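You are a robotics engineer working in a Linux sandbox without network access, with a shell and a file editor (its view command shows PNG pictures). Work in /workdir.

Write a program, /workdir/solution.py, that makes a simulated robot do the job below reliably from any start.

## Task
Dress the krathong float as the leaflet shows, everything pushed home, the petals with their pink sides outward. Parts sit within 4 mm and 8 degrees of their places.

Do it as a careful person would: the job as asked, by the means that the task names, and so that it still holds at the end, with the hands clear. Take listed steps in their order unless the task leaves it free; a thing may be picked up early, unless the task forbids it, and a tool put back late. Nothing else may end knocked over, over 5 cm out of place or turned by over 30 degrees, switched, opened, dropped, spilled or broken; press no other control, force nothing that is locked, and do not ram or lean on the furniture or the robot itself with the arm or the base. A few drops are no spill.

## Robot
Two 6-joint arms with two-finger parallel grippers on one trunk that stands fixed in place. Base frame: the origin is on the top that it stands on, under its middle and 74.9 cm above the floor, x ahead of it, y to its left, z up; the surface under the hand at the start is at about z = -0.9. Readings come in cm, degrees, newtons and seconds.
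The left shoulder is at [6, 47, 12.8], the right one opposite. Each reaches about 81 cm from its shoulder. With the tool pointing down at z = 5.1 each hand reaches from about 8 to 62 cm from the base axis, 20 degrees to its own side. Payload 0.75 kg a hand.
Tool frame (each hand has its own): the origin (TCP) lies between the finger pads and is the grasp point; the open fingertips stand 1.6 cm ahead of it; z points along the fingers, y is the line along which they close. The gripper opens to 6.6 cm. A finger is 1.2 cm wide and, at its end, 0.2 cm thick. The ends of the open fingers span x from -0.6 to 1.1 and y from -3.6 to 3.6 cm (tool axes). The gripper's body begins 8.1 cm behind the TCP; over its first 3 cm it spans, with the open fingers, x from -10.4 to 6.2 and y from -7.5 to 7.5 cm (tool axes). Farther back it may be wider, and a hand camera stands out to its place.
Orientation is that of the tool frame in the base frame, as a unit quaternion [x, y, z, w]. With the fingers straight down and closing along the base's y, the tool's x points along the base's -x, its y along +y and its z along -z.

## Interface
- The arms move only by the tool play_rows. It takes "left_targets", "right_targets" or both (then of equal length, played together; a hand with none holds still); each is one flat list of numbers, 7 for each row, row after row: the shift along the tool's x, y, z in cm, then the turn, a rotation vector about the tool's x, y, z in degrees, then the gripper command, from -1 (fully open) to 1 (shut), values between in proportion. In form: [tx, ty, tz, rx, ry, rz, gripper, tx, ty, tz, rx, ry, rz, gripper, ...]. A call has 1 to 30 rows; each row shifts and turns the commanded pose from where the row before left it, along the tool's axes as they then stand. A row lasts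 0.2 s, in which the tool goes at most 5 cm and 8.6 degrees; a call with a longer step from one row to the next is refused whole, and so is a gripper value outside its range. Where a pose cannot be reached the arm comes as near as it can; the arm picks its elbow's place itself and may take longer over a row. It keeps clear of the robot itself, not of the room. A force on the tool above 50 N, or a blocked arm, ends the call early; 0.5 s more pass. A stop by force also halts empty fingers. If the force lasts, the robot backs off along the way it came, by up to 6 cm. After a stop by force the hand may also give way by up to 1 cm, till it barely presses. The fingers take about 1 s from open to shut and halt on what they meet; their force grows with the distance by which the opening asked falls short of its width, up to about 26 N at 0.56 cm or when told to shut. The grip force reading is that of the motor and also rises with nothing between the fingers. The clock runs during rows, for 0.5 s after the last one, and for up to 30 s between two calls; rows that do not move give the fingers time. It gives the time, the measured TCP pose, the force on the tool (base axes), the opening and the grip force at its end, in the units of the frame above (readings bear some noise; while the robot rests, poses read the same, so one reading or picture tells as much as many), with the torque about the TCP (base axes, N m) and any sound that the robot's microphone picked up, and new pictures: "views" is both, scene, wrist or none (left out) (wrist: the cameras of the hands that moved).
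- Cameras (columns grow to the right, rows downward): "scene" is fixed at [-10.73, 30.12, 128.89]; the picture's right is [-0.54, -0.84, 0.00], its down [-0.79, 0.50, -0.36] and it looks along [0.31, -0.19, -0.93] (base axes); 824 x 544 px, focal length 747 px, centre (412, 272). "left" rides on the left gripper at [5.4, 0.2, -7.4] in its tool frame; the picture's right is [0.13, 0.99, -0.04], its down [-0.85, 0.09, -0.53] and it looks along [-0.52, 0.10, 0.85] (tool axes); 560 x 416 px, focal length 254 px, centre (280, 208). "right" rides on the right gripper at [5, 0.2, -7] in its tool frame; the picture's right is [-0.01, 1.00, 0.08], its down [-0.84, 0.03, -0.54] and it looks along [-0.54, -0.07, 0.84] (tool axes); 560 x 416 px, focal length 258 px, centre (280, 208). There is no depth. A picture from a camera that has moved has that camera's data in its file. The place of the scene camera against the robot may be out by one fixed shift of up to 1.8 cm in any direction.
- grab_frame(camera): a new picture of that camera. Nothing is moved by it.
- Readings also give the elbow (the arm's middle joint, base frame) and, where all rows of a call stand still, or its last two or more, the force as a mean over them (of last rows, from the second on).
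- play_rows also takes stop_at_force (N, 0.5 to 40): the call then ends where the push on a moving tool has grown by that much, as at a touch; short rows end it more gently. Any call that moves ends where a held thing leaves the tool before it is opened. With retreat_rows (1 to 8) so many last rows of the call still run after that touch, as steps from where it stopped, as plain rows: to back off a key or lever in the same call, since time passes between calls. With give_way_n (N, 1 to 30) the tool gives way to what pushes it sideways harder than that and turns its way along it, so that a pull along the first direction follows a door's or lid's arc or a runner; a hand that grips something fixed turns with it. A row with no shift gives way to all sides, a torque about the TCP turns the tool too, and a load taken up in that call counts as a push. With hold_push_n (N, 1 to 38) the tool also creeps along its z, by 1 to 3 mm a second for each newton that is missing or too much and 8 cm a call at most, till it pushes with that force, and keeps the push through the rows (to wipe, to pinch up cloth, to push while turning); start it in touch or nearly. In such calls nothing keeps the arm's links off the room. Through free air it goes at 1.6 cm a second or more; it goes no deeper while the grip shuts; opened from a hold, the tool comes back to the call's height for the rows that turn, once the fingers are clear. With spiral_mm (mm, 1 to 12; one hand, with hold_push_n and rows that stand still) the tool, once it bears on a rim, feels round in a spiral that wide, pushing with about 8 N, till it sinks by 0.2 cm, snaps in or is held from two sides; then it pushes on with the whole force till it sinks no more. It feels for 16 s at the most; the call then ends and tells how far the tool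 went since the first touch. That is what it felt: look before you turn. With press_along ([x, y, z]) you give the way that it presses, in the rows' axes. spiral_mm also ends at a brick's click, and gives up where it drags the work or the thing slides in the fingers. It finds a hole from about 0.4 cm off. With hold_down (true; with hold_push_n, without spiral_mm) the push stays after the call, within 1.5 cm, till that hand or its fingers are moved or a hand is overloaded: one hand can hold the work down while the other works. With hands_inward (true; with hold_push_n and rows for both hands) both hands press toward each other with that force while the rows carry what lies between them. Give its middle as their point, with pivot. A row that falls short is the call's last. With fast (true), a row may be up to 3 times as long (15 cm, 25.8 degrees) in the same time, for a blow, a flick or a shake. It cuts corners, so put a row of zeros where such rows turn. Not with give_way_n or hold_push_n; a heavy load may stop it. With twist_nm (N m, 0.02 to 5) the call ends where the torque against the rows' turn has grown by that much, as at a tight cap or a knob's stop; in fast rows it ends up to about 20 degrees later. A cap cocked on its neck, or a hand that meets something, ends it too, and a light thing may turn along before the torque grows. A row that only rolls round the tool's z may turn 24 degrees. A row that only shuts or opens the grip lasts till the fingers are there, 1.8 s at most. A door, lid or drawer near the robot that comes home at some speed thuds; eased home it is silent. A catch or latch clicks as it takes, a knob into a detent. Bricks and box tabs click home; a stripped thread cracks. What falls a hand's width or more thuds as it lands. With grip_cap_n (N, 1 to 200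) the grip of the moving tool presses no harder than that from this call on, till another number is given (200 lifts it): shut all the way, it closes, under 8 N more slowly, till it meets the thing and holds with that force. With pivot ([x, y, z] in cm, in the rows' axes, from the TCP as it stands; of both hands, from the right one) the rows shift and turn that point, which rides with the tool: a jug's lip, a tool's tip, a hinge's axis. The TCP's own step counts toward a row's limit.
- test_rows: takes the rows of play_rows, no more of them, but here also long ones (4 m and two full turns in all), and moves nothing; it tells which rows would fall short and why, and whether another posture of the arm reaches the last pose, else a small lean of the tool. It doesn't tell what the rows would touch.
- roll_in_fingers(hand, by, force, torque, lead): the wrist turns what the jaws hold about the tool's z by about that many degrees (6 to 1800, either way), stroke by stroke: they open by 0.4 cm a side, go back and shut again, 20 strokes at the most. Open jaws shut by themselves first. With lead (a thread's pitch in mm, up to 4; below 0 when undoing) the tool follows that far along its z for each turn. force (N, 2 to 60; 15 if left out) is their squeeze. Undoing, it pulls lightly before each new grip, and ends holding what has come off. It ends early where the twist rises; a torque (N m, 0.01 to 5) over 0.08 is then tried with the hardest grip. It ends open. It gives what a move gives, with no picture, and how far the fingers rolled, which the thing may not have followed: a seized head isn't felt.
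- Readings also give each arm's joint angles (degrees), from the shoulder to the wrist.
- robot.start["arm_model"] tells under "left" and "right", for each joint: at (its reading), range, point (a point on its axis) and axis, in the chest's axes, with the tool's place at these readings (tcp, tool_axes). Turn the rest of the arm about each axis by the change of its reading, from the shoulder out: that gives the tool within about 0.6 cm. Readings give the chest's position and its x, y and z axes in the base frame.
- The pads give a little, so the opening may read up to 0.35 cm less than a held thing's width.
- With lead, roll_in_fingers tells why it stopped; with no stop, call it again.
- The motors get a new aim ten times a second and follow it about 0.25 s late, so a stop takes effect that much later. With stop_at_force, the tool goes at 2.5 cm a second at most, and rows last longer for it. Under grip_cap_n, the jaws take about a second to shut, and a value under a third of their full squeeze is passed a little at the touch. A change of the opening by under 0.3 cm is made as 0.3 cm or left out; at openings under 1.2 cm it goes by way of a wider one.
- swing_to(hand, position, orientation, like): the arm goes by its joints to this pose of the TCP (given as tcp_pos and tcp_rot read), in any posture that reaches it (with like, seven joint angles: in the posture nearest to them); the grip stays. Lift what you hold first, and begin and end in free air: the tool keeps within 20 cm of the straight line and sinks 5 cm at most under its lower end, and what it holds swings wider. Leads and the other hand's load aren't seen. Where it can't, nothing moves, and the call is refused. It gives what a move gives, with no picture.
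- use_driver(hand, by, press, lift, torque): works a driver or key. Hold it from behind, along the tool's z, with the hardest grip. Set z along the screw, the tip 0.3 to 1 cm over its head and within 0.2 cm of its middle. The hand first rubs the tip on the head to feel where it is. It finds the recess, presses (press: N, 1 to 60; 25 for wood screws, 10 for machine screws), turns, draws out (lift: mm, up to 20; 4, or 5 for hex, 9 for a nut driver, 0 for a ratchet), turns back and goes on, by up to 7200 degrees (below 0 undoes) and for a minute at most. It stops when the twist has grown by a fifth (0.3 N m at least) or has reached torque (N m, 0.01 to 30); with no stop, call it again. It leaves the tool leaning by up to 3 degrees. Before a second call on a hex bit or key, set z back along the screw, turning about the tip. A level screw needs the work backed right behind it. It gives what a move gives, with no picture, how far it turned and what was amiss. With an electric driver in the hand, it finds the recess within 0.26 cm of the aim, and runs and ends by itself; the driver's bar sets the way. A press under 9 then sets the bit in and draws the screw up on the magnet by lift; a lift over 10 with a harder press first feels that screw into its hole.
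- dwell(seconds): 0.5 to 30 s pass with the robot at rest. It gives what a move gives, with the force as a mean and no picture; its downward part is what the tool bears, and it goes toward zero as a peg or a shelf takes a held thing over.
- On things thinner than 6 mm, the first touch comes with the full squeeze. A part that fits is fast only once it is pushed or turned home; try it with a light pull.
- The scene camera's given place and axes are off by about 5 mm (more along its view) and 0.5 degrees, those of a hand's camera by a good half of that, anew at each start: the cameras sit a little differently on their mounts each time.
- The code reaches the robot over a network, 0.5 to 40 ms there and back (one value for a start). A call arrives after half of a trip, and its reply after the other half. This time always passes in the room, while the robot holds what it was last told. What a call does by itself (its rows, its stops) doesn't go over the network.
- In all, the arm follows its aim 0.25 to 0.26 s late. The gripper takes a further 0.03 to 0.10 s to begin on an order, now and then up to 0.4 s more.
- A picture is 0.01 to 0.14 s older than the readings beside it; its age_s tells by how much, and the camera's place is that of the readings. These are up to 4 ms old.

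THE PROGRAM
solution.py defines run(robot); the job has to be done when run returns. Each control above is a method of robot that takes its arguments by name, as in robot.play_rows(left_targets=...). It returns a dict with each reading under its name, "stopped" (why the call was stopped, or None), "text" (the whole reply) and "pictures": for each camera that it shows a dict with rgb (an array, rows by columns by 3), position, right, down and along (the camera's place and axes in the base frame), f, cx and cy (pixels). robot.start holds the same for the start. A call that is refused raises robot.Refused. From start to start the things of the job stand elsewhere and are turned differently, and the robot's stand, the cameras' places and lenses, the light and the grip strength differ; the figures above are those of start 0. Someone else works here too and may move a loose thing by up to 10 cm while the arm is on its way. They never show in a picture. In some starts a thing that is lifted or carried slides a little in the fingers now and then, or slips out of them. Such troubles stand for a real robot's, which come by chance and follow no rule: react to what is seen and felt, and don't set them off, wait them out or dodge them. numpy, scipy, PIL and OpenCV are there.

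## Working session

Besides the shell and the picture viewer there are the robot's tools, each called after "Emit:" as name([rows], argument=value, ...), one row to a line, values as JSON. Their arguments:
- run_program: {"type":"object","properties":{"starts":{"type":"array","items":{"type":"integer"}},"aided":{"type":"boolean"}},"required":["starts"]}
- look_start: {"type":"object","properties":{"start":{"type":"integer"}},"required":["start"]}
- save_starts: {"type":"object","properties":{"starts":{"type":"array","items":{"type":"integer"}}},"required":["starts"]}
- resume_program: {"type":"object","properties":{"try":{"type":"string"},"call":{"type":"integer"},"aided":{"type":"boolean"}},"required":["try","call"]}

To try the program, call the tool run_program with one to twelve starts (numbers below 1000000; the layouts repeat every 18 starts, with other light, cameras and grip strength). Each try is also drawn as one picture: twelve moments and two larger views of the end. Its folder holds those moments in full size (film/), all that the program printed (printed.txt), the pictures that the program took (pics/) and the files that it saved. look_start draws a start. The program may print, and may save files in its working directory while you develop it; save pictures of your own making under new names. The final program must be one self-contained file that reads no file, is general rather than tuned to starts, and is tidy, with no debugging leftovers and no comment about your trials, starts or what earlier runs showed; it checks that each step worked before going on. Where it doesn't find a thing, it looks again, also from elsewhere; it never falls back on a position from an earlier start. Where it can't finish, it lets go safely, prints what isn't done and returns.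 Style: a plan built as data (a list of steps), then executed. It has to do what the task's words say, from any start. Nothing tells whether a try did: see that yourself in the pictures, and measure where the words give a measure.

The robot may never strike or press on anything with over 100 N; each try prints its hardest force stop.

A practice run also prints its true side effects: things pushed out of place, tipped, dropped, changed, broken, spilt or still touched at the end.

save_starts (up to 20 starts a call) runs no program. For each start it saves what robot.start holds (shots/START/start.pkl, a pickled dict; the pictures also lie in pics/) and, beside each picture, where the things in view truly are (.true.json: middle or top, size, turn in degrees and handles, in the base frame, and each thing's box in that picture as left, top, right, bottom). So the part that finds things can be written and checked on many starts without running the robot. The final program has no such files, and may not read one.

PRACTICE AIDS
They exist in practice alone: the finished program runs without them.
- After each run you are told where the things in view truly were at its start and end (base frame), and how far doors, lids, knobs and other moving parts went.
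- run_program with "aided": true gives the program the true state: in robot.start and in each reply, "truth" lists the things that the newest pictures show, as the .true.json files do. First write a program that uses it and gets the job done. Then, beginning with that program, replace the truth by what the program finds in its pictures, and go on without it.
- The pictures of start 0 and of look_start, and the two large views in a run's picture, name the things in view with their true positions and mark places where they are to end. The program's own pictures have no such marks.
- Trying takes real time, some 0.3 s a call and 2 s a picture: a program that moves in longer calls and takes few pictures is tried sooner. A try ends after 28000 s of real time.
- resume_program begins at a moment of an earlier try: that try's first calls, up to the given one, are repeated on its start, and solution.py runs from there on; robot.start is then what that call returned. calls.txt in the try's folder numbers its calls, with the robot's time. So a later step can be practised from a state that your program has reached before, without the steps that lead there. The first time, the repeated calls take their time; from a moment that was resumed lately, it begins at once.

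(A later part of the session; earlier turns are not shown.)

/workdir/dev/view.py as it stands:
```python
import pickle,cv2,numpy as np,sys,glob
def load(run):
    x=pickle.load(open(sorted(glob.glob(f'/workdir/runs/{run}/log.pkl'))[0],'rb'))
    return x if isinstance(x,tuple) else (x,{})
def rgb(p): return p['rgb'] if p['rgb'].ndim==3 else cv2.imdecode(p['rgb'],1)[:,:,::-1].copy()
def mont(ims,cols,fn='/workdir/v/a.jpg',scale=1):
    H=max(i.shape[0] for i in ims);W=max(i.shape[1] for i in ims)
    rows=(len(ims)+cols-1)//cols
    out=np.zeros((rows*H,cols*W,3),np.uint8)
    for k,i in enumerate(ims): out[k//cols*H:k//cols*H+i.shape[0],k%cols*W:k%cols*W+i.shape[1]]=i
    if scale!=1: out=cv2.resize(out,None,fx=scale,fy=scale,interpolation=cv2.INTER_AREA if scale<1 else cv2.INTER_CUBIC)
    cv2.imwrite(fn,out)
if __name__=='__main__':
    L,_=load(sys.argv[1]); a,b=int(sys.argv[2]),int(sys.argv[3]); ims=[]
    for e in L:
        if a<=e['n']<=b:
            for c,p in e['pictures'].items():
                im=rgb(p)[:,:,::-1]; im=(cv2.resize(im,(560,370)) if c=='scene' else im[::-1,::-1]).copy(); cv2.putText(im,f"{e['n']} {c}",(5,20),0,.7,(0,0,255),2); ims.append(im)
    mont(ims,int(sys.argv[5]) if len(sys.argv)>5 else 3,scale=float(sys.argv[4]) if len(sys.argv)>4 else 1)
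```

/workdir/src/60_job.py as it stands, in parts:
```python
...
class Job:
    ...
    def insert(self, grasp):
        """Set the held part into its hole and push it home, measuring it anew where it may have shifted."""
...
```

```bash
cd /workdir && cat src/50_find.py src/55_plan.py
```

```text
# ---------------------------------------------------------------- finding things

SIGHT = 60.0  # how far off a hand's camera still makes out a part
GRAIN = 0.25  # how finely the bench is searched


def mean_match(matches, least=9):
    """The views' mean outline match; 0 where too little of the outline shows."""
    shown = [match.mean() for match in matches if len(match) >= least]
    return float(np.mean(shown)) if shown else 0.0


def grid(z):
    """Places all over the bench on one level, GRAIN apart: rows along y, columns along x."""
    return np.stack(np.meshgrid(np.arange(2, 68, GRAIN), np.arange(-58, 58, GRAIN), z), -1)[:, :, 0]


def find_racks(shots, room):
    """The wooden racks as solids, by the side on which they stand."""
    places, blinds = grid(room.rack_top), room.screens()
    sums, counts = np.zeros((2, *places.shape[:2]))
    for shot in shots:
        seen = np.linalg.norm(places - shot.eye, axis=-1) < SIGHT
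        seen[seen] = shot.sees(places[seen], blinds)
        if seen.sum() * GRAIN ** 2 > 1200:
            r, g, b = cv2.split(np.log(shot.sample(None, shot.project(places))))
            warmth = 2 * r - g - b
            sums += seen * (warmth > np.percentile(warmth[seen], 45) + 0.4)
            counts += seen
    wood = cv2.morphologyEx((sums > 0.4 * counts + 0.5).astype(np.uint8), cv2.MORPH_OPEN, disc(5))
    racks = {}
    for outline in sorted(cv2.findContours(wood, cv2.RETR_EXTERNAL, cv2.CHAIN_APPROX_SIMPLE)[0], key=cv2.contourArea):
        if cv2.contourArea(outline) * GRAIN ** 2 > 150:
            corners = cv2.boxPoints(cv2.minAreaRect(outline)) * GRAIN + places[0, 0, :2]
            rack = Solid([(x, y, z) for x, y in corners for z in (room.table, room.rack_top)])
            racks[side_of(rack.middle)] = rack
            trace("rack", rack.middle, np.array(cv2.minAreaRect(outline)[1]) * GRAIN / room.scale, cv2.contourArea(outline) * GRAIN ** 2)  #D
    return racks


def colour_bumps(shot, piece):
    """For each pixel, from 0 to 1, how much a patch of this piece's colour and width stands out there."""
    width = np.ptp(piece.corners[:, 1])
    pixels = np.mgrid[:shot.rgb.shape[0], :shot.rgb.shape[1]][::-1].transpose(1, 2, 0)
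    size = int(width * shot.f / 18 + 7) | 1
    nearness = cv2.GaussianBlur(shot.sample(piece.tint, pixels) + 10, (0, 0), 0.5 + 0.4 * min(width, 3))
    ground = np.maximum(cv2.morphologyEx(nearness, cv2.MORPH_OPEN, np.ones((size, size))), np.median(nearness) - 0.1)
    bumps = cv2.dilate(np.maximum(nearness - ground, 0), disc(3))
    return bumps / (bumps + 0.4)


def colour_votes(shots, kind, places, blinds):
    """How much the kind's colour stands out above each place of a grid, in the views that show it."""
    sums, counts = np.zeros((2, len(kind.core), *places.shape[:2]))
    for shot in shots:
        bumps = colour_bumps(shot, kind.solids[0])
        near = np.linalg.norm(places - shot.eye, axis=-1) < SIGHT
        for i, height in enumerate(kind.core):
            points, seen = places + UP * height, near.copy()
            seen[near] = shot.sees(points[near], blinds)
            vote = cv2.remap(bumps, shot.project(points).astype(np.float32), None, cv2.INTER_LINEAR)
            sums[i] += seen * np.log(vote + 0.05)
            counts[i] += seen
    return np.mean(np.exp((sums - 0.3) / (counts + 0.2)) * (counts > 1), axis=0)


def standing_parts(shots, room, racks, kind, known):
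    """As many parts of a kind as the float lacks, as far as they are seen to stand in a rack."""
    places, blinds = grid(room.rack_top - room.depth), room.screens()
    votes = cv2.GaussianBlur(colour_votes(shots, kind, places, blinds), (0, 0), 0.3 + 0.6 * np.ptp(kind.skin[:, 1]))
    spread = np.array([0.5, 0.5, 0.1, 0.005, 0.005, 1e-4 if kind.round else 0.25])
    wanted, found = room.lacks(kind), {}

    def free(points):
        feet = [(0, 0, -99)] + [part.pose[:3, 3] for part in [*known, *found]]
        on_rack = [distances([(rack, np.eye(4)) for rack in racks], points + aside) < 0 for aside in ring(1.5, 6)]
        return np.all(on_rack, axis=0) & (cdist(points, feet).min(1) > 5.5)

    votes *= free(places.reshape(-1, 3)).reshape(votes.shape)
    for _ in range(4 * wanted + 6):
        vote, place = votes.max(), places[np.unravel_index(votes.argmax(), votes.shape)]
        if vote < 0.2 or sum(score > 0.66 for score in found.values()) >= wanted:
            break
        votes[np.linalg.norm(places - place, axis=-1) < 2.5] = 0
        views = [(shot, np.eye(4)) for shot in shots if np.linalg.norm(place - shot.eye) < SIGHT]
        fits = [fit_pose(views, kind.solids, flat_pose(*place, yaw * DEG), spread, floor=room.rack_top - 0.1,
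                         blinds=blinds) for yaw in range(0, 1 if kind.round else 360, 45)]
        T, matches = max(fits, key=lambda fit: mean_match(fit[1]))
        trace("stand", kind.name, T[:3, 3], yaw_of(T) / DEG, vote, mean_match(matches), [len(m) for m in matches])  #D
        score = mean_match(matches) + 0.5 * min(vote, 0.5)
        if score > 0.55 and sum(len(match) > 12 for match in matches) > 1 and free(T[None, :3, 3])[0]:
            found[Part(kind, flat_pose(*T[:2, 3], place[2], yaw_of(T)))] = score
            votes[np.linalg.norm(places - T[:3, 3], axis=-1) < 5.5] = 0
    return sorted(found, key=found.get, reverse=True)[:wanted]


def float_in_place(shot, room, blinds):
    """Whether a picture shows the outline of the float and its dressing where they are expected."""
    spread = np.array([0.15, 0.15, 0.05, 1e-6, 1e-6, 0.01])
    top, matches = fit_pose([(shot, np.eye(4))], room.dressed(), room.top, spread, blinds=blinds)
    return mean_match(matches) > 0.3 and gap(top, room.top)[0] < 0.8


def seated_parts(shots, room):
    """The parts that are seen to sit in the float; where too little of a hole's part shows, it stays as it was."""
    known, found = room.seated(), []
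    for hole, name in enumerate(HOLE_KINDS):
        part = known.get(hole) or Part(room.kinds[name], room.seat(hole), hole)
        spread = np.array([0.12, 0.12, 0.12, 0.03, 0.03, 1e-4 if part.kind.round else 0.04])
        T, matches = fit_pose([(shot, np.eye(4)) for shot in shots], part.kind.solids, part.pose, spread,
                              floor=room.floor(part), blinds=room.blinds(but=part))
        match = mean_match(matches)
        trace("seated", name, hole, hole in known, (T - part.pose)[:3, 3], gap(T, part.pose)[1] / DEG, match)  #D
        if gap(T, part.pose)[1] < 7 * DEG and (match > 0.42 or (hole in known and not 0 < abs(match) < 0.28)):
            found.append(part)
    return found


def locate_float(shots, room):
    """The float's pose after it may have been moved: its place by its outline, its turn by its empty holes."""
    steps = np.arange(-14, 14, 0.35)
    poses = np.array([pose((x, y, 0)) @ room.top for x in steps for y in steps])
    outlines = [Outline(shot, [room.float], room.top, spacing=6) for shot in shots]
    top = poses[np.argmax(sum(outline.match(poses, 4.0).sum(1) for outline in outlines if outline.count))]
    top, matches = fit_pose([(shot, np.eye(4)) for shot in shots], [room.float], top,
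                            np.array([0.7, 0.7, 1e-4, 1e-6, 1e-6, 1e-6]), runs=2)
    if mean_match(matches) < 0.25:
        raise Trouble("the float is not to be seen")
    turns, empty = np.arange(-180, 180) * DEG, np.setdiff1d(range(len(HOLES)), list(room.seated()))
    holes = top[:3, 3] @ [1, 1j, 0] + np.exp(1j * (yaw_of(top) + turns[:, None])) * (HOLES[empty] @ [1, 1j, 0]) * room.scale
    scores = -0.5 * np.abs(turns)
    for shot in shots:
        _, places, may_be = spots_on_level(shot, top[2, 3])
        scores += (np.exp(-np.abs(holes[:, None] - places[:, None]) ** 2 / 0.15) * may_be[:, empty]).sum((1, 2))
    trace("locate", top[:3, 3], turns[scores.argmax()] / DEG, scores.max(), mean_match(matches))  #D
    return top @ flat_pose(0, 0, 0, turns[scores.argmax()])


def find_leaflet(shots, room):
    """The leaflet's board as a solid, from print that shows in several pictures; None where there is too little."""
    sift, matcher, points = cv2.SIFT_create(), cv2.BFMatcher(), []
    marks = [sift.detectAndCompute(cv2.cvtColor(shot.rgb, cv2.COLOR_RGB2GRAY), None) for shot in shots]
    for (a, (a_at, a_look)), (b, (b_at, b_look)) in itertools.combinations(zip(shots, marks), 2):
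        if min(len(a_at), len(b_at)) < 2 or np.linalg.norm(a.eye - b.eye) < 5:
            continue
        for best, second in matcher.knnMatch(a_look, b_look, k=2):
            if best.distance < 0.75 * second.distance:
                u, v = unit(a.rays(a_at[best.queryIdx].pt)), unit(b.rays(b_at[best.trainIdx].pt))
                s, t = np.linalg.lstsq(np.c_[u, -v], b.eye - a.eye, rcond=None)[0]
                if 8 < s < 70 and u @ v < 0.99 and np.linalg.norm(a.eye + s * u - b.eye - t * v) < 0.3:
                    points.append(a.eye + s * u)
    points = np.array([p for p in points if p[2] > room.top[2, 3] + 1]).reshape(-1, 3)
    if len(points) < 30:
        return None
    a, b, c = np.random.default_rng(0).choice(points, (3, 600))
    normals = unit(np.cross(b - a, c - a) + 1e-9)
    on_plane = np.abs(points @ normals.T - np.sum(a * normals, axis=1)) < 0.4
    points = points[on_plane[:, (on_plane.sum(0) * (np.abs(normals[:, 2]) < 0.75)).argmax()]]
    points = points[(cdist(points, points) < 4).sum(1) > 3]
    if len(points) < 30:
        return None
    middle = points.mean(0)
    front = np.linalg.svd(points - middle, full_matrices=False)[2][2]
    front *= np.sign(front[2])
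    along = unit(np.cross(UP, front))
    rise = np.cross(front, along)
    reach = (points - middle) @ along
    board = [middle + along * y + rise * (z - middle[2]) / rise[2]
             for y in (min(reach.min() - 2.5, reach.max() - 39), max(reach.max() + 2.5, reach.min() + 39))
             for z in (room.table, max(room.table + 28, points[:, 2].max() + 3))]
    trace("leaflet", len(points), front, reach.min(), reach.max(), np.array(board).ravel())  #D
    return Solid(np.vstack([board, [(x, y, room.table) for x, y, _ in board] - front * [2, 2, 0]]))

# ---------------------------------------------------------------- planning

HOVER, BACK = 2.5, 7.0  # how far over a hole a part waits, and how far behind a grip the hand looks at it


@dataclass
class Step:
    action: str  # a method of Job
    args: tuple = ()


@dataclass(eq=False)
class Grasp:
    """One way for a hand to hold a part where it stands, or is to stand."""
    arm: Arm
    part: Part
    tool: np.ndarray  # in the part's frame
    drawback: float
    rooms: dict  # the room that other parts leave the hand
    hiders: set  # the parts that hide its foot from the hand's camera

    def cost(self, present):
        room = min((room for part, room in self.rooms.items() if part in present), default=np.inf)
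        return self.drawback + tightness(room) + 1.5 * bool(self.hiders & present)


class Knack:
    """Learns from hits and misses how far one hand's aim is off, in the plane of its pads and across it."""

    SHIFTS = np.array(list(itertools.product(np.linspace(-0.35, 0.35, 15), repeat=2)))
    USUAL = (1 + np.sum((SHIFTS / [0.24, 0.17]) ** 2, axis=1)) ** -3
    CATCH = 0.92 * np.exp(-(cdist(SHIFTS, SHIFTS) / 0.14) ** 2)  # the chance of a hit, by shift and error

    def __init__(self):
        self.odds = self.USUAL

    @property
    def best(self):
        return np.argmax(self.CATCH @ self.odds)

    def correct(self, goal):
        along = unit(goal[:3, 0] * [1, 1, 0])
        return pose(self.SHIFTS[self.best] @ [along, np.cross(along, UP)]) @ goal

    def learn(self, hit):
        odds = self.odds * (self.CATCH[self.best] if hit else 1 - self.CATCH[self.best])
        self.odds = odds / odds.sum() + (0.6 if hit else 0.03) * self.USUAL / self.USUAL.sum()


class Planner:
    """Works out which hand takes which part to which hole, how, and in what order."""

    def __init__(self, room, arms, failures=()):
        self.room, self.arms, self.failures = room, arms, failures
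        self.held = {Part(arm.kind, arm.tool @ arm.hold): arm for arm in arms if arm.kind}
        self.places = room.parts + [Part(room.kinds[name], room.seat(hole), hole)
                                    for hole, name in enumerate(HOLE_KINDS) if hole not in room.seated()]
        self.points = np.vstack([place.skin for place in self.places])
        self.firsts = np.cumsum([0] + [len(place.kind.skin) for place in self.places[:-1]])
        self.grasps = lru_cache(None)(self.grasps)

    def plan(self):
        steps, present = [], frozenset([*self.room.parts, *self.held])
        for name in ORDER:
            present, moves = self.stage(self.room.kinds[name], present)
            for take, put in moves:
                steps += [] if take.part in self.held else [Step("pick", (take,))]
                steps += [Step("gauge", (put.arm,)), Step("insert", (put,)), Step("release", (put,))]
        return steps

    def stage(self, kind, present):
        """The easiest moves that fill a kind's holes; a part may rest in one hole on its way to the other hand."""
        seats = frozenset(place for place in self.places if place.kind is kind and place.hole is not None)
        queue, seen, count = [(0.0, 0, present, [])], set(), itertools.count(1)
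        while queue:
            cost, _, present, moves = heapq.heappop(queue)
            if seats <= present:
                trace("stage", kind.name, cost, [(t.arm.hand[0], t.part.hole, p.part.hole, round(p.tool[2, 3], 1), round(np.arccos(-p.tool[2, 2]) / DEG)) for t, p in moves])  #D
                return present, moves
            if seats & present in seen:
                continue
            seen.add(seats & present)
            sources = [place for place in [*self.held, *self.places] if place in present and place.kind is kind]
            for source in sources[:1] if sources and sources[0] in self.held else sources:
                rest = present - {source}
                takes = self.cheapest(source, rest)
                for seat in sorted(seats - present, key=lambda place: place.hole):
                    puts = self.cheapest(seat, rest)
                    pairs = [(takes[key][0] + put_cost, takes[key][1], put)
                             for key, (put_cost, put) in puts.items() if key in takes]
                    if pairs:
                        more, take, put = min(pairs, key=lambda pair: pair[0])
                        heapq.heappush(queue, (cost + more + 1, next(count), rest | {seat}, moves + [(take, put)]))
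        raise Trouble("there is no way to set every %s" % kind.name)

    def cheapest(self, place, present):
        """For each hand and grip, the cost of the best grasp at a place, and that grasp."""
        best = {}
        for key, grasp in self.grasps(place):
            cost = grasp.cost(present)
            if cost < best.get(key, (np.inf,))[0]:
                best[key] = cost, grasp
        return best

    def grasps(self, place):
        if place in self.held:
            arm = self.held[place]
            return [((arm, "as held"), Grasp(arm, place, inv(arm.hold), 0.0, {}, set()))]
        found = []
        for arm in self.arms:
            grips = dict(enumerate(place.kind.grips))
            if arm.kind is place.kind:
                grips["as held"] = inv(arm.hold), 0.0
            for key, (grip, drawback) in grips.items():
                facing = arm.chain.heading(place.pose[:3, 3]) - yaw_of(place.pose @ grip) + np.pi
                for spin in facing + np.arange(-100, 101, 20) * DEG if place.kind.round else [0.0]:
                    grasp = self.grasp(arm, place, flat_pose(0, 0, 0, spin) @ grip, drawback)
                    found += [((arm, key), grasp)] if grasp else []
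        return found

    def grasp(self, arm, place, tool, drawback):
        """A grasp with the room that it has on the way in and out, or None where it can't be made."""
        kind, chain, T = place.kind, arm.chain, place.pose @ tool
        stops = [(backed(T, way), kind.opening) for way in (0, 1.5, 3, 5, BACK)]
        stops += [(raised(T, way), kind.thickness) for way in (2, 4.5, 7.5)]
        q = chain.inverse(T)
        if q is None or any(chain.inverse(stops[i][0]) is None for i in (4, 7)):
            return None
        room = min(room_to_walls(*stop, self.room.walls()) for stop in stops)
        if room < 0.3:
            return None
        rooms = np.minimum.reduceat(np.min([room_to_points(*stop, self.points) for stop in stops], axis=0), self.firsts)
        foot = apply(place.pose, ring(0.3, 4) + UP * self.room.depth)
        camera = raised(T, self.room.depth + HOVER) @ arm.lens
        eye, (_, down, ahead) = camera[:3, 3], apply(inv(camera), foot.mean(0))
        out_of_view = abs(down) / ahead - arm.field + 0.09
        drawback += (1 + 5 * out_of_view) * (place.hole is not None and out_of_view > 0)
        drawback += sum(np.less(gap(T, failure), (1.0, 0.3)).all() for failure in self.failures)
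        hiders = {other for other in self.places if other is not place and gap(other.pose, place.pose)[0] < 13
                  and any(solid.hit(apply(inv(other.pose), eye), apply(inv(other.pose), foot)).min() < 1
                          for solid in other.kind.solids[:2])}
        return Grasp(arm, place, tool, drawback + strain(chain, q) + tightness(room),
                     {other: room for other, room in zip(self.places, rooms) if other is not place and room < 2.5},
                     hiders)
```

```bash
cd /workdir && ls; ls runs 2>/dev/null | tail -20; cat dev/sum.sh; cat dev/w1.py; cat dev/off.py; cat dev/kept.py
```

```text
build.py
dev
mont.py
old
pics
runs
shots
solution.py
src
start0
v
z.py
017_start374
017_start375
F_start0_
F_start10_
F_start11_
F_start12_
F_start13_
F_start14_
F_start15_
F_start16_
F_start17_
F_start1_
F_start2_
F_start3_
F_start4_
F_start5_
F_start6_
F_start7_
F_start8_
F_start9_
for d in $(ls -d /workdir/runs/$1_start* | sort -V); do t=$d/trace.txt; echo "== $(basename $d) sunk $(grep -c SUNK $t) miss $(grep MISS $t | awk '{printf "%s%s ", substr($4,1,1),$5}') $(tail -1 $t)"; grep -E "TROUBLE|LOST|NOT HOME|STOP|CRASH|NOTE|no view" $t | cut -c1-170 | head -${2:-8}; done
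exec(open('/workdir/dev/off.py').read())
def parts(sp,q):
    arm=sp.arm; T,_,fa=sp.body(arm,q)
    return np.array([room_to_points(T,arm.width,sp.points).min(),room_to_walls(T,arm.width,sp.walls),distances(sp.walls,fa).min()-4,cdist(fa,sp.points).min()-4,sp.room_to_partner(q)])
for spec in sys.argv[1:]:
    name,ns=spec.split(':'); lg=Log(name)
    for n in map(int,ns.split(',')):
        room,arms=rebuild(lg,n); j=Job.__new__(Job); j.room=room; j.arms=arms; l,r=arms
        print('==',name,n,'left',l.tool[:3,3],l.q/DEG,'right',r.tool[:3,3],r.q/DEG,r.width)
        sp=Space(room,r); print('here',parts(sp,r.q),'ups',[len(sp.ways_up(r.q,k)) for k in(2,1)])
        rest=pose((22,26*r.side,28),tool_axes(-50*DEG*r.side,18*DEG))
        for nm,T in (('rest',rest),('watch',j.station(l)[2])):
            q=r.chain.inverse(T); t=time.time(); w=sp.way(q); print(nm,T[:3,3],q/DEG,parts(sp,q),'ups',[len(sp.ways_up(q,k)) for k in(2,1)],'way',w and [len(x) for x in w],round(time.time()-t,1))
import sys,glob,time; sys.path.insert(0,'/workdir/dev')
from view import *
for _f in sorted(glob.glob('/workdir/src/*.py')): exec(compile(open(_f).read(),_f,'exec'))
np.set_printoptions(suppress=True, precision=2, linewidth=200)
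def trace(*a): print(*[round(float(x),2) if isinstance(x,(float,np.floating)) else x for x in a])
G={}
def keep(*a,**k): pass
class Fake:
    def __init__(s,start): s.start=start
def dec(e):
    e=dict(e); e['pictures']={c:dict(p,rgb=rgb(p)) for c,p in e['pictures'].items()}; return e
class Log:
    def __init__(s,run):
        s.L,s.ex=load(run); s.arms={h:Arm(Fake(dec(s.L[0])),h) for h in HANDS}
        for h in HANDS:
            e=s.ex['errors'][h]
            if len(e)==13: x=np.zeros(49); x[:42:7]=e[:6]; x[42:]=e[6:]; e=x
            s.arms[h].assume(e); s.arms[h].partner=s.arms[OTHER[h]]
    def arm(s,n,h): a=s.arms[h]; a.note(s.L[n]); return a
    def shot(s,n,h=None):
        h=h or [c for c in s.L[n]['pictures'] if c!='scene'][0]; s.arm(n,OTHER[h]); return Shot(s.arm(n,h),dec(s.L[n])['pictures'][h])
def draw(sh,solids,T,size=360,pad=14,floor=-99,txt='',blinds=()):
    px=sh.project(apply(T,np.vstack([s.corners for s in solids]))); px=np.clip(px,0,[559,415]); c=(px.max(0)+px.min(0))/2; r=int((px.max(0)-px.min(0)).max()/2+pad); c=c.round()
    im=cv2.getRectSubPix(sh.rgb,(2*r+1,2*r+1),tuple(map(float,c))); k=size/(2*r+1); im=cv2.resize(im,(size,size),interpolation=cv2.INTER_CUBIC)
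    im=(255*(im/max(im.max(),1))**.75).astype(np.uint8)[:,:,::-1].copy()
    o=Outline(sh,solids,T,floor,blinds)
    if o.count:
        for p in (sh.project(apply(T,o.points))-c+r+.5)*k-.5: cv2.circle(im,tuple((p*16).astype(int).tolist()),16,(0,0,255) if solids[0].tint=='green' else (255,255,0),-1,cv2.LINE_AA,4)
    im=im[::-1,::-1].copy(); cv2.putText(im,txt,(3,14),0,.45,(255,255,255),1); return im
def rebuild(lg,n):
    """the room and arms as they were at call n"""
    L=lg.L; st=[e for e in L[:n+1] if 'state' in e][-1]['state']; room=Room(st['top'],st['s'])
    ns=[e['n'] for e in L if e.get('state',{}).get('step')=='survey'][:8]; shots=[lg.shot(m) for m in ns]
    first=[lg.shot(e['n']) for e in L if e.get('state',{}).get('step')=='learn_arms']
    if 'fixtures' in st: room.fixtures={k:Solid(c) for k,c in st['fixtures'].items()}
    else: room.fixtures['ahead']=find_leaflet(shots[:4]+first,room); room.fixtures.update(find_racks(shots,room))
    room.parts=[Part(room.kinds[k],P,h) for k,P,h in st['parts']]
    for h in HANDS:
        a=lg.arm(n,h); k,a.hold=st['holds'][h]; a.kind=k and room.kinds[k]
    return room,list(lg.arms.values())
"""python dev/kept.py RUN tag[:step] [first last]"""
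exec(open('/workdir/dev/off.py').read())
lg=Log(sys.argv[1]); tag,_,step=sys.argv[2].partition(':'); a,b=(int(x) for x in sys.argv[3:5]) if len(sys.argv)>4 else (0,1e9); ims=[]
N=dict(orange='marigold',green='petal',yellow='candle',purple='incense')
for t,shots,tint,T,floor in lg.ex['kept']:
    for n,h in shots:
        st=lg.L[n]['state']
        if (t==tag or tag=='all') and a<=n<=b and (not step or st['step']==step):
            ims.append(draw(lg.shot(n,h),Kind(N[tint],st['s']).solids,T,size=260,floor=floor,txt=f'{n} {t} {h}'))
mont(ims[:35],7)
```

```bash
cd /workdir && grep -nE "stand |rack |part petal|TROUBLE|stage|locate" runs/017_start365/trace.txt | cut -c1-190 | sed -n 1,120p; cat dev/hook.py; cat dev/view.py
```

```text
24:62 161 rack [32.52 28.41  0.93] [24.3  30.14] 626.69
25:62 161 rack [ 30.92 -29.37   0.93] [25.  30.4] 661.53
26:62 161 stand petal [43.38 22.33  0.36] 175.57 0.68 0.68 [50, 58, 58, 54, 0]
27:62 161 stand petal [44.18 32.97  0.38] 175.85 0.68 0.7 [52, 49, 54, 51]
28:62 161 stand petal [36.01 22.85  0.39] 176.28 0.59 0.67 [56, 57, 59, 55, 0]
29:62 161 stand petal [36.86 33.56  0.37] 176.33 0.59 0.66 [55, 60, 58, 52]
30:62 161 stand petal [28.67 23.52  0.34] 175.67 0.47 0.61 [58, 68, 59, 57, 0]
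31:62 161 stand petal [29.49 34.12  0.4 ] 175.78 0.45 0.61 [62, 73, 59, 52, 0]
32:62 161 stand petal [22.09 34.74  0.44] 174.65 0.42 0.61 [47, 38, 71, 60, 0]
33:62 161 stand petal [21.25 24.06  0.37] 174.67 0.41 0.59 [50, 65, 74, 64, 0]
34:62 161 stand marigold [ 27.45 -25.62   0.18] 0.0 0.71 0.55 [0, 30, 36, 36, 33]
35:62 161 stand marigold [ 26.91 -33.39   0.25] 0.0 0.71 0.5 [0, 34, 40, 36, 30]
36:62 161 stand marigold [ 20.84 -21.8    0.22] 0.0 0.71 0.55 [0, 0, 20, 35, 27, 38]
37:62 161 stand marigold [ 20.34 -29.01   0.11] -0.0 0.7 0.46 [0, 31, 40, 30, 34]
38:62 161 stand marigold [ 19.91 -36.34   0.14] -0.0 0.69 0.5 [0, 35, 0, 35, 31]
39:62 161 stand candle [ 34.46 -29.89   0.15] -0.0 0.7 0.52 [0, 40, 40, 34, 38]
40:62 161 stand incense [ 41.28 -38.15   0.21] -0.01 0.66 0.73 [66, 40, 69, 65]
41:62 161 stand incense [ 41.73 -30.37   0.14] 0.01 0.63 0.72 [75, 77, 67, 68]
42:62 161 stand incense [ 42.24 -22.63   0.11] 0.0 0.45 0.64 [0, 70, 74, 68, 71]
68:106 284 stage marigold 10.73 [('r', None, 10, 4.5, 25), ('r', None, 11, 4.5, 25), ('r', None, 12, 4.5, 25), ('r', None, 9, 4.5, 25), ('r', None, 13, 4.5, 25)]
69:106 284 stage petal 28.36 [('l', None, 1, 5.1, 45), ('l', None, 2, 5.2, 35), ('l', None, 3, 5.2, 35), ('l', None, 5, 5.2, 35), ('l', None, 4, 7.7, 25), ('r', 5, 7, 7.7, 25), ('l', None, 6
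70:106 284 stage candle 1.61 [('r', None, 0, 8.7, 20)]
71:106 284 stage incense 9.33 [('r', None, 15, 11.9, 15), ('r', None, 14, 11.9, 15), ('r', None, 16, 11.9, 15)]
293:371 624 part petal None [ 0.21 -0.99 -0.15] [ 0.69 -0.6   7.05] [0.5  0.48]
346:438 703 part petal 1 [-0.03 -0.01  0.15] [-1.98  0.91 -0.43] [0.52 0.22]
348:443 715 part petal None [-0.31  0.61  0.  ] [-0.63  0.74 -1.68] [0.64 0.43]
392:494 773 part petal 2 [0.04 0.02 0.26] [-2.99  0.37  0.64] [0.64 0.33]
394:498 782 part petal None [ 0.06 -0.02  0.02] [-0.76  0.61 -1.61] [0.58 0.41]
435:546 836 part petal 3 [0.06 0.01 0.35] [-4.72  0.39  0.31] [0.58 0.42]
437:552 850 part petal None [-0.03  0.39  0.03] [0.31 0.9  2.61] [0.48 0.33]
476:597 906 part petal 5 [-0.02  0.04  0.18] [ 3.43  0.89 -0.36] [0.5  0.27]
478:601 913 part petal None [ 0.38 -0.14 -0.01] [-0.26  0.05 -4.9 ] [0.5  0.21]
535:667 998 part petal 4 [0.   0.02 0.28] [ 1.29  0.71 -0.36] [0.41 0.31]
538:671 1011 part petal 5 [-0.03 -0.01  0.04] [0.34 0.27 0.59] [0.5  0.21]
583:726 1075 part petal 7 [ 0.06 -0.07  0.24] [-2.21 -0.49 -0.99] [0.51 0.32]
585:731 1089 part petal None [-2.01 -1.08  0.04] [0.08 0.11 1.96] [0.27 0.19]
586:731 1089 TROUBLE the petal is not where it was
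589:741 1111 locate [34.47 -4.54  3.54] 0.0 11.91 0.45
608:762 1172 rack [ 30.14 -29.58   0.91] [25.12 30.16] 659.09
609:762 1172 rack [35.12 28.46  0.91] [24.43 30.36] 666.0
610:762 1172 stand petal [24.75 34.59  0.29] 176.56 0.45 0.58 [96, 65, 71, 59, 60, 0]
611:762 1172 stand petal [31.2  33.9   0.06] 176.89 0.45 0.31 [142, 55, 48, 46, 45, 0]
612:762 1172 stand petal [23.95 23.88  0.33] 176.06 0.43 0.58 [0, 65, 63, 60, 69, 0]
613:762 1172 stand petal [49.48 13.5   0.35] -45.74 0.4 0.38 [2, 41, 45, 44, 20, 0]
614:762 1172 stand petal [31.21 34.51  0.3 ] 178.02 0.36 0.28 [162, 62, 62, 59, 51]
615:762 1172 stand petal [ 48.3  -15.67  -0.27] -11.16 0.34 0.37 [0, 31, 37, 36, 3]
616:762 1172 stand petal [49.39 13.49  0.4 ] -46.54 0.34 0.38 [3, 41, 45, 45, 20, 0]
617:762 1172 stand petal [49.53 12.52  0.01] -16.7 0.27 0.29 [0, 34, 35, 36, 15, 0]
618:762 1172 stand petal [ 44.14 -21.47   0.11] -53.1 0.25 0.31 [0, 46, 53, 38, 31]
619:762 1172 stand petal [49.37 19.    0.43] -175.79 0.23 0.13 [38, 48, 52, 53, 22]
620:762 1172 stand petal [50.02 26.47  0.41] -4.42 0.23 0.11 [44, 24, 44, 47, 44]
621:762 1172 stand petal [ 35.03 -18.05   0.32] -116.62 0.23 0.19 [0, 58, 63, 55, 65]
622:762 1172 stand petal [49.93 26.07  0.44] -4.88 0.22 0.11 [49, 23, 47, 47, 44]
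623:762 1172 stand petal [31.01 33.64  0.25] 174.24 0.22 0.27 [157, 62, 60, 58, 53, 0]
624:762 1172 stand petal [ 45.74 -21.06   0.2 ] 153.89 0.21 0.26 [0, 54, 54, 55, 41]
625:762 1172 stand petal [50.19 29.62  0.39] -2.22 0.21 0.1 [24, 39, 19, 47, 46]
626:762 1172 stand petal [49.37 13.54  0.43] -45.92 0.21 0.37 [2, 42, 45, 45, 19, 0]
627:762 1172 stand petal [ 32.17 -14.62   0.23] 81.2 0.2 0.23 [0, 0, 48, 50, 36, 68]
628:762 1172 stand candle [ 33.8  -30.1    0.15] 0.0 0.7 0.51 [0, 40, 38, 34, 40]
629:762 1172 stand incense [ 40.76 -38.26   0.15] -0.01 0.63 0.71 [66, 44, 68, 65]
630:762 1172 stand incense [ 41.08 -30.48   0.18] 0.01 0.6 0.71 [77, 79, 68, 68]
631:762 1172 stand incense [ 41.43 -22.72   0.19] 0.02 0.48 0.67 [0, 70, 75, 69, 72]
632:781 1240 rack [ 30.2  -29.5    0.91] [25.29 30.27] 665.16
633:781 1240 rack [35.21 28.05  0.91] [25.14 30.3 ] 685.84
634:781 1240 stand petal [24.02 23.79  0.3 ] 176.69 0.48 0.59 [0, 60, 65, 62, 68, 0, 45, 46, 0, 21, 0]
635:781 1240 stand petal [24.74 34.56  0.32] 176.58 0.46 0.59 [94, 66, 70, 59, 60, 0, 54, 0, 0, 60, 0]
636:781 1240 stand petal [31.36 34.43 -0.13] 177.66 0.45 0.35 [139, 53, 46, 46, 43, 0, 39, 8, 60, 54, 0]
637:781 1240 stand petal [49.69 13.47  0.47] -52.48 0.39 0.3 [1, 40, 43, 42, 16, 0, 41, 48, 46, 36, 0]
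638:781 1240 stand petal [ 48.46 -15.46  -0.26] -11.93 0.29 0.28 [0, 31, 33, 38, 3, 0, 49, 40, 39, 29]
639:781 1240 stand petal [49.44 13.42  0.31] 147.25 0.28 0.29 [2, 47, 53, 53, 33, 0, 49, 55, 55, 54, 0]
640:781 1240 stand petal [49.57 13.43  0.5 ] -41.75 0.27 0.33 [3, 41, 45, 44, 20, 0, 44, 51, 52, 41, 0]
641:781 1240 stand petal [ 36.11 -18.37   0.47] 85.77 0.22 0.18 [0, 50, 56, 45, 61, 0, 0, 53, 44, 58, 71]
642:781 1240 stand petal [50.6  12.99  0.15] -147.52 0.22 0.24 [3, 46, 45, 39, 20, 0, 27, 53, 45, 40, 0]
643:781 1240 stand petal [ 43.87 -21.54   0.56] -58.01 0.22 0.23 [0, 54, 60, 45, 41, 0, 60, 63, 51, 56]
644:781 1240 stand candle [ 33.81 -30.21   0.15] -0.0 0.72 0.51 [0, 40, 39, 34, 40, 0, 39, 35, 36, 39]
645:781 1240 stand incense [ 40.72 -38.27   0.11] -0.02 0.71 0.73 [66, 44, 68, 65, 76, 72, 50, 72]
646:781 1240 stand incense [ 41.09 -30.51   0.13] 0.01 0.68 0.71 [77, 78, 68, 67, 0, 80, 79, 79, 75]
647:781 1240 stand incense [ 41.49 -22.72   0.16] 0.02 0.53 0.67 [0, 70, 75, 69, 72, 0, 73, 80, 80, 79]
649:781 1240 stage marigold 0.0 []
650:781 1240 stage petal 12.16 [('l', None, 6, 5.2, 35), ('r', 6, 8, 7.7, 21), ('l', None, 6, 5.2, 35), ('l', None, 5, 7.7, 25)]
651:781 1240 stage candle 1.61 [('r', None, 0, 8.7, 20)]
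652:781 1240 stage incense 9.35 [('r', None, 15, 11.9, 15), ('r', None, 14, 11.9, 15), ('r', None, 16, 11.9, 15)]
654:786 1279 part petal None [-0.03 -0.31 -0.  ] [ 0.1   0.81 -3.29] [0.26 0.16]
655:786 1279 TROUBLE the petal is not where it was
658:795 1301 locate [34.47 -4.52  3.54] 0.0 11.88 0.45
677:816 1362 rack [ 30.21 -29.5    0.91] [25.23 30.08] 659.69
678:816 1362 rack [35.06 28.44  0.91] [24.31 30.34] 667.59
679:816 1362 stand petal [31.3  33.8   0.11] 173.01 0.46 0.32 [141, 53, 49, 48, 46, 0]
680:816 1362 stand petal [24.76 34.55  0.27] 176.42 0.46 0.58 [99, 65, 70, 59, 59, 0]
681:816 1362 stand petal [23.98 23.84  0.32] 175.87 0.42 0.57 [5, 65, 65, 62, 68, 0]
682:816 1362 stand petal [49.49 13.46  0.36] -44.87 0.41 0.37 [0, 41, 45, 45, 20, 0]
683:816 1362 stand petal [ 45.97 -17.53   0.37] 107.89 0.35 0.29 [0, 43, 45, 61, 0]
684:816 1362 stand petal [50.88 14.02  0.35] -78.48 0.27 0.29 [0, 29, 27, 27, 9, 0]
685:816 1362 stand petal [49.39 13.56  0.45] -49.43 0.27 0.37 [0, 43, 45, 45, 21, 0]
686:816 1362 stand petal [ 45.63 -20.43   0.4 ] -4.73 0.26 0.27 [0, 44, 50, 50, 29]
687:816 1362 stand petal [ 34.8  -18.25   0.56] -110.9 0.23 0.18 [0, 58, 63, 55, 66]
688:816 1362 stand petal [50.19 27.33  0.31] -3.71 0.22 0.1 [65, 25, 36, 47, 43]
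689:816 1362 stand petal [ 44.04 -21.42   0.49] -54.1 0.22 0.26 [0, 54, 59, 47, 39]
690:816 1362 stand petal [49.4  18.91  0.4 ] -177.33 0.22 0.15 [17, 46, 53, 54, 23]
691:816 1362 stand petal [47.02 23.1   0.14] 161.84 0.21 0.11 [50, 52, 57, 56, 52]
692:816 1362 stand petal [50.3  30.86  0.42] -3.08 0.21 0.12 [38, 47, 10, 45, 42]
693:816 1362 stand petal [ 32.28 -13.95  -0.16] 84.96 0.2 0.28 [0, 0, 35, 36, 26, 57]
694:816 1362 stand candle [ 33.82 -30.11   0.2 ] 0.0 0.7 0.51 [0, 39, 40, 35, 40]
695:816 1362 stand incense [ 40.73 -38.28   0.14] -0.01 0.65 0.72 [68, 45, 68, 65]
696:816 1362 stand incense [ 41.07 -30.52   0.19] 0.01 0.63 0.71 [76, 79, 67, 68]
697:816 1362 stand incense [ 41.42 -22.75   0.23] 0.02 0.47 0.66 [0, 70, 78, 69, 72]
699:816 1362 stage marigold 0.0 []
700:816 1362 stage petal 12.13 [('l', None, 6, 5.2, 35), ('r', 6, 8, 7.7, 21), ('l', None, 6, 5.2, 35), ('l', None, 5, 7.7, 25)]
701:816 1362 stage candle 1.61 [('r', None, 0, 8.7, 20)]
702:816 1362 stage incense 9.35 [('r', None, 15, 11.9, 15), ('r', None, 14, 11.9, 15), ('r', None, 16, 11.9, 15)]
704:821 1394 part petal None [0.11 0.1  0.03] [ 0.35  0.11 -1.31] [0.46 0.37]
739:863 1452 part petal 6 [ 0.04 -0.03  0.36] [ 3.01  0.67 -0.82] [0.47 0.37]
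742:868 1467 part petal 6 [0.05 0.01 0.04] [-0.5  -0.96 -0.38] [0.47 0.33]
783:916 1526 part petal 8 [ 0.09 -0.02  0.34] [ 0.72 -0.03  0.73] [0.54 0.32]
785:920 1537 part petal None [ 0.16 -0.11  0.07] [0.84 0.5  0.74] [0.53 0.3 ]
822:964 1595 part petal 6 [-0.01 -0.01  0.19] [ 1.93  1.08 -0.38] [0.47 0.37]
824:968 1606 part petal None [-0.47 -0.44 -0.01] [-0.3   0.75  1.3 ] [0.53 0.25]
880:1036 1683 part petal 5 [ 0.03 -0.02  0.28] [1.04 0.68 0.91] [0.48 0.3 ]
1055:1254 1967 locate [34.45 -4.5   3.54] 0.0 0.0 0.39


import pickle, traceback, time as _time
np.set_printoptions(suppress=True, precision=2, linewidth=250, legacy='1.25')
G = dict(rec=None, job=None, out=None, kept=[])
class Rec:
    def __init__(s, robot):
        s.r = robot; s.start = robot.start; s.Refused = robot.Refused; s.log = []; s.n = 0; s.keep('start', {}, robot.start)
    def keep(s, name, kw, r):
        d = {k: v for k, v in r.items() if k != 'pictures'}; d['call'] = name; d['kw'] = kw; d['n'] = s.n
        d['pictures'] = {c: {k: (cv2.imencode('.png', np.asarray(v)[:, :, ::-1])[1] if k == 'rgb' else v) for k, v in p.items()} for c, p in r.get('pictures', {}).items()}
        for c, p in r.get('pictures', {}).items(): G[c] = s.n
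        if d['pictures'] and G['job'] and G['job'].room:
            j = G['job']; d['state'] = dict(top=j.room.top, s=j.room.scale, errors={a.hand: a.errors for a in j.arms}, holds={a.hand: (a.kind and a.kind.name, a.hold) for a in j.arms}, parts=[(p.kind.name, p.pose, p.hole) for p in j.room.parts], fixtures={k: f.corners for k, f in j.room.fixtures.items()}, step=G.get('step'))
        s.log.append(d); s.last = r
    def __getattr__(s, name):
        def f(**kw):
            r = getattr(s.r, name)(**kw); s.n += 1; s.keep(name, kw, r)
            if r.get('stopped'): trace('STOP', r['stopped'])
            for l in r['text'].split('\n'):
                if l and not l.startswith(('time:','left_','right_','chest ','right joints','left joints','taken','every row','hardest press','stops so far')): trace('NOTE', l[:200])
            return r
        return f
def trace(*a):
    if a[0] == 'STEP': G['step'] = a[1]
    print(G['rec'].n, int(G['rec'].last['time']), *[round(float(x), 2) if isinstance(x, (float, np.floating)) else x for x in a], file=G['out'], flush=True)
def keep(tag, shots, solids, T, floor=-99):
    G['kept'].append((tag, [(G[s.arm.hand], s.arm.hand) for s in shots], solids[0].tint, T, floor))
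def expose(job): G['job'] = job
def run(robot):
    G.update(rec=None, job=None, kept=[]); G['rec'] = robot = Rec(robot); G['out'] = open('trace.txt', 'w'); t0 = _time.time()
    try: main(robot)
    except Exception: trace('CRASH', traceback.format_exc()); print(traceback.format_exc()[-300:])
    finally:
        trace('END', _time.time() - t0, _time.process_time()); pickle.dump((robot.log, dict(errors={a.hand: a.errors for a in G['job'].arms}, kept=G['kept'])), open('log.pkl', 'wb'))
import pickle,cv2,numpy as np,sys,glob
def load(run):
    x=pickle.load(open(sorted(glob.glob(f'/workdir/runs/{run}/log.pkl'))[0],'rb'))
    return x if isinstance(x,tuple) else (x,{})
def rgb(p): return p['rgb'] if p['rgb'].ndim==3 else cv2.imdecode(p['rgb'],1)[:,:,::-1].copy()
def mont(ims,cols,fn='/workdir/v/a.jpg',scale=1):
    H=max(i.shape[0] for i in ims);W=max(i.shape[1] for i in ims)
    rows=(len(ims)+cols-1)//cols
    out=np.zeros((rows*H,cols*W,3),np.uint8)
    for k,i in enumerate(ims): out[k//cols*H:k//cols*H+i.shape[0],k%cols*W:k%cols*W+i.shape[1]]=i
    if scale!=1: out=cv2.resize(out,None,fx=scale,fy=scale,interpolation=cv2.INTER_AREA if scale<1 else cv2.INTER_CUBIC)
    cv2.imwrite(fn,out)
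if __name__=='__main__':
    L,_=load(sys.argv[1]); a,b=int(sys.argv[2]),int(sys.argv[3]); ims=[]
    for e in L:
        if a<=e['n']<=b:
            for c,p in e['pictures'].items():
                im=rgb(p)[:,:,::-1]; im=(cv2.resize(im,(560,370)) if c=='scene' else im[::-1,::-1]).copy(); cv2.putText(im,f"{e['n']} {c}",(5,20),0,.7,(0,0,255),2); ims.append(im)
    mont(ims,int(sys.argv[5]) if len(sys.argv)>5 else 3,scale=float(sys.argv[4]) if len(sys.argv)>4 else 1)
```

```bash
cd /workdir && cat > dev/pics.py <<'EOF'
"""python dev/pics.py RUNDIR n,n,n [scale cols]"""
import sys; sys.path.insert(0,'/workdir/dev')
from view import *
L,_=load(sys.argv[1]); ims=[]
for n in map(int,sys.argv[2].split(',')):
    while not L[n]['pictures']: n+=1
    for c,p in L[n]['pictures'].items():
        im=rgb(p)[:,:,::-1]; im=(cv2.resize(im,(560,370)) if c=='scene' else im[::-1,::-1]).copy(); cv2.putText(im,f"{n} {c} {L[n].get('state',{}).get('step')}",(5,20),0,.7,(0,0,255),2); ims.append(im)
mont(ims,int(sys.argv[4]) if len(sys.argv)>4 else 3,scale=float(sys.argv[3]) if len(sys.argv)>3 else 1)
EOF
python dev/pics.py 017_start365 552,601,731,786,821,748
```

```text
(no output)
```

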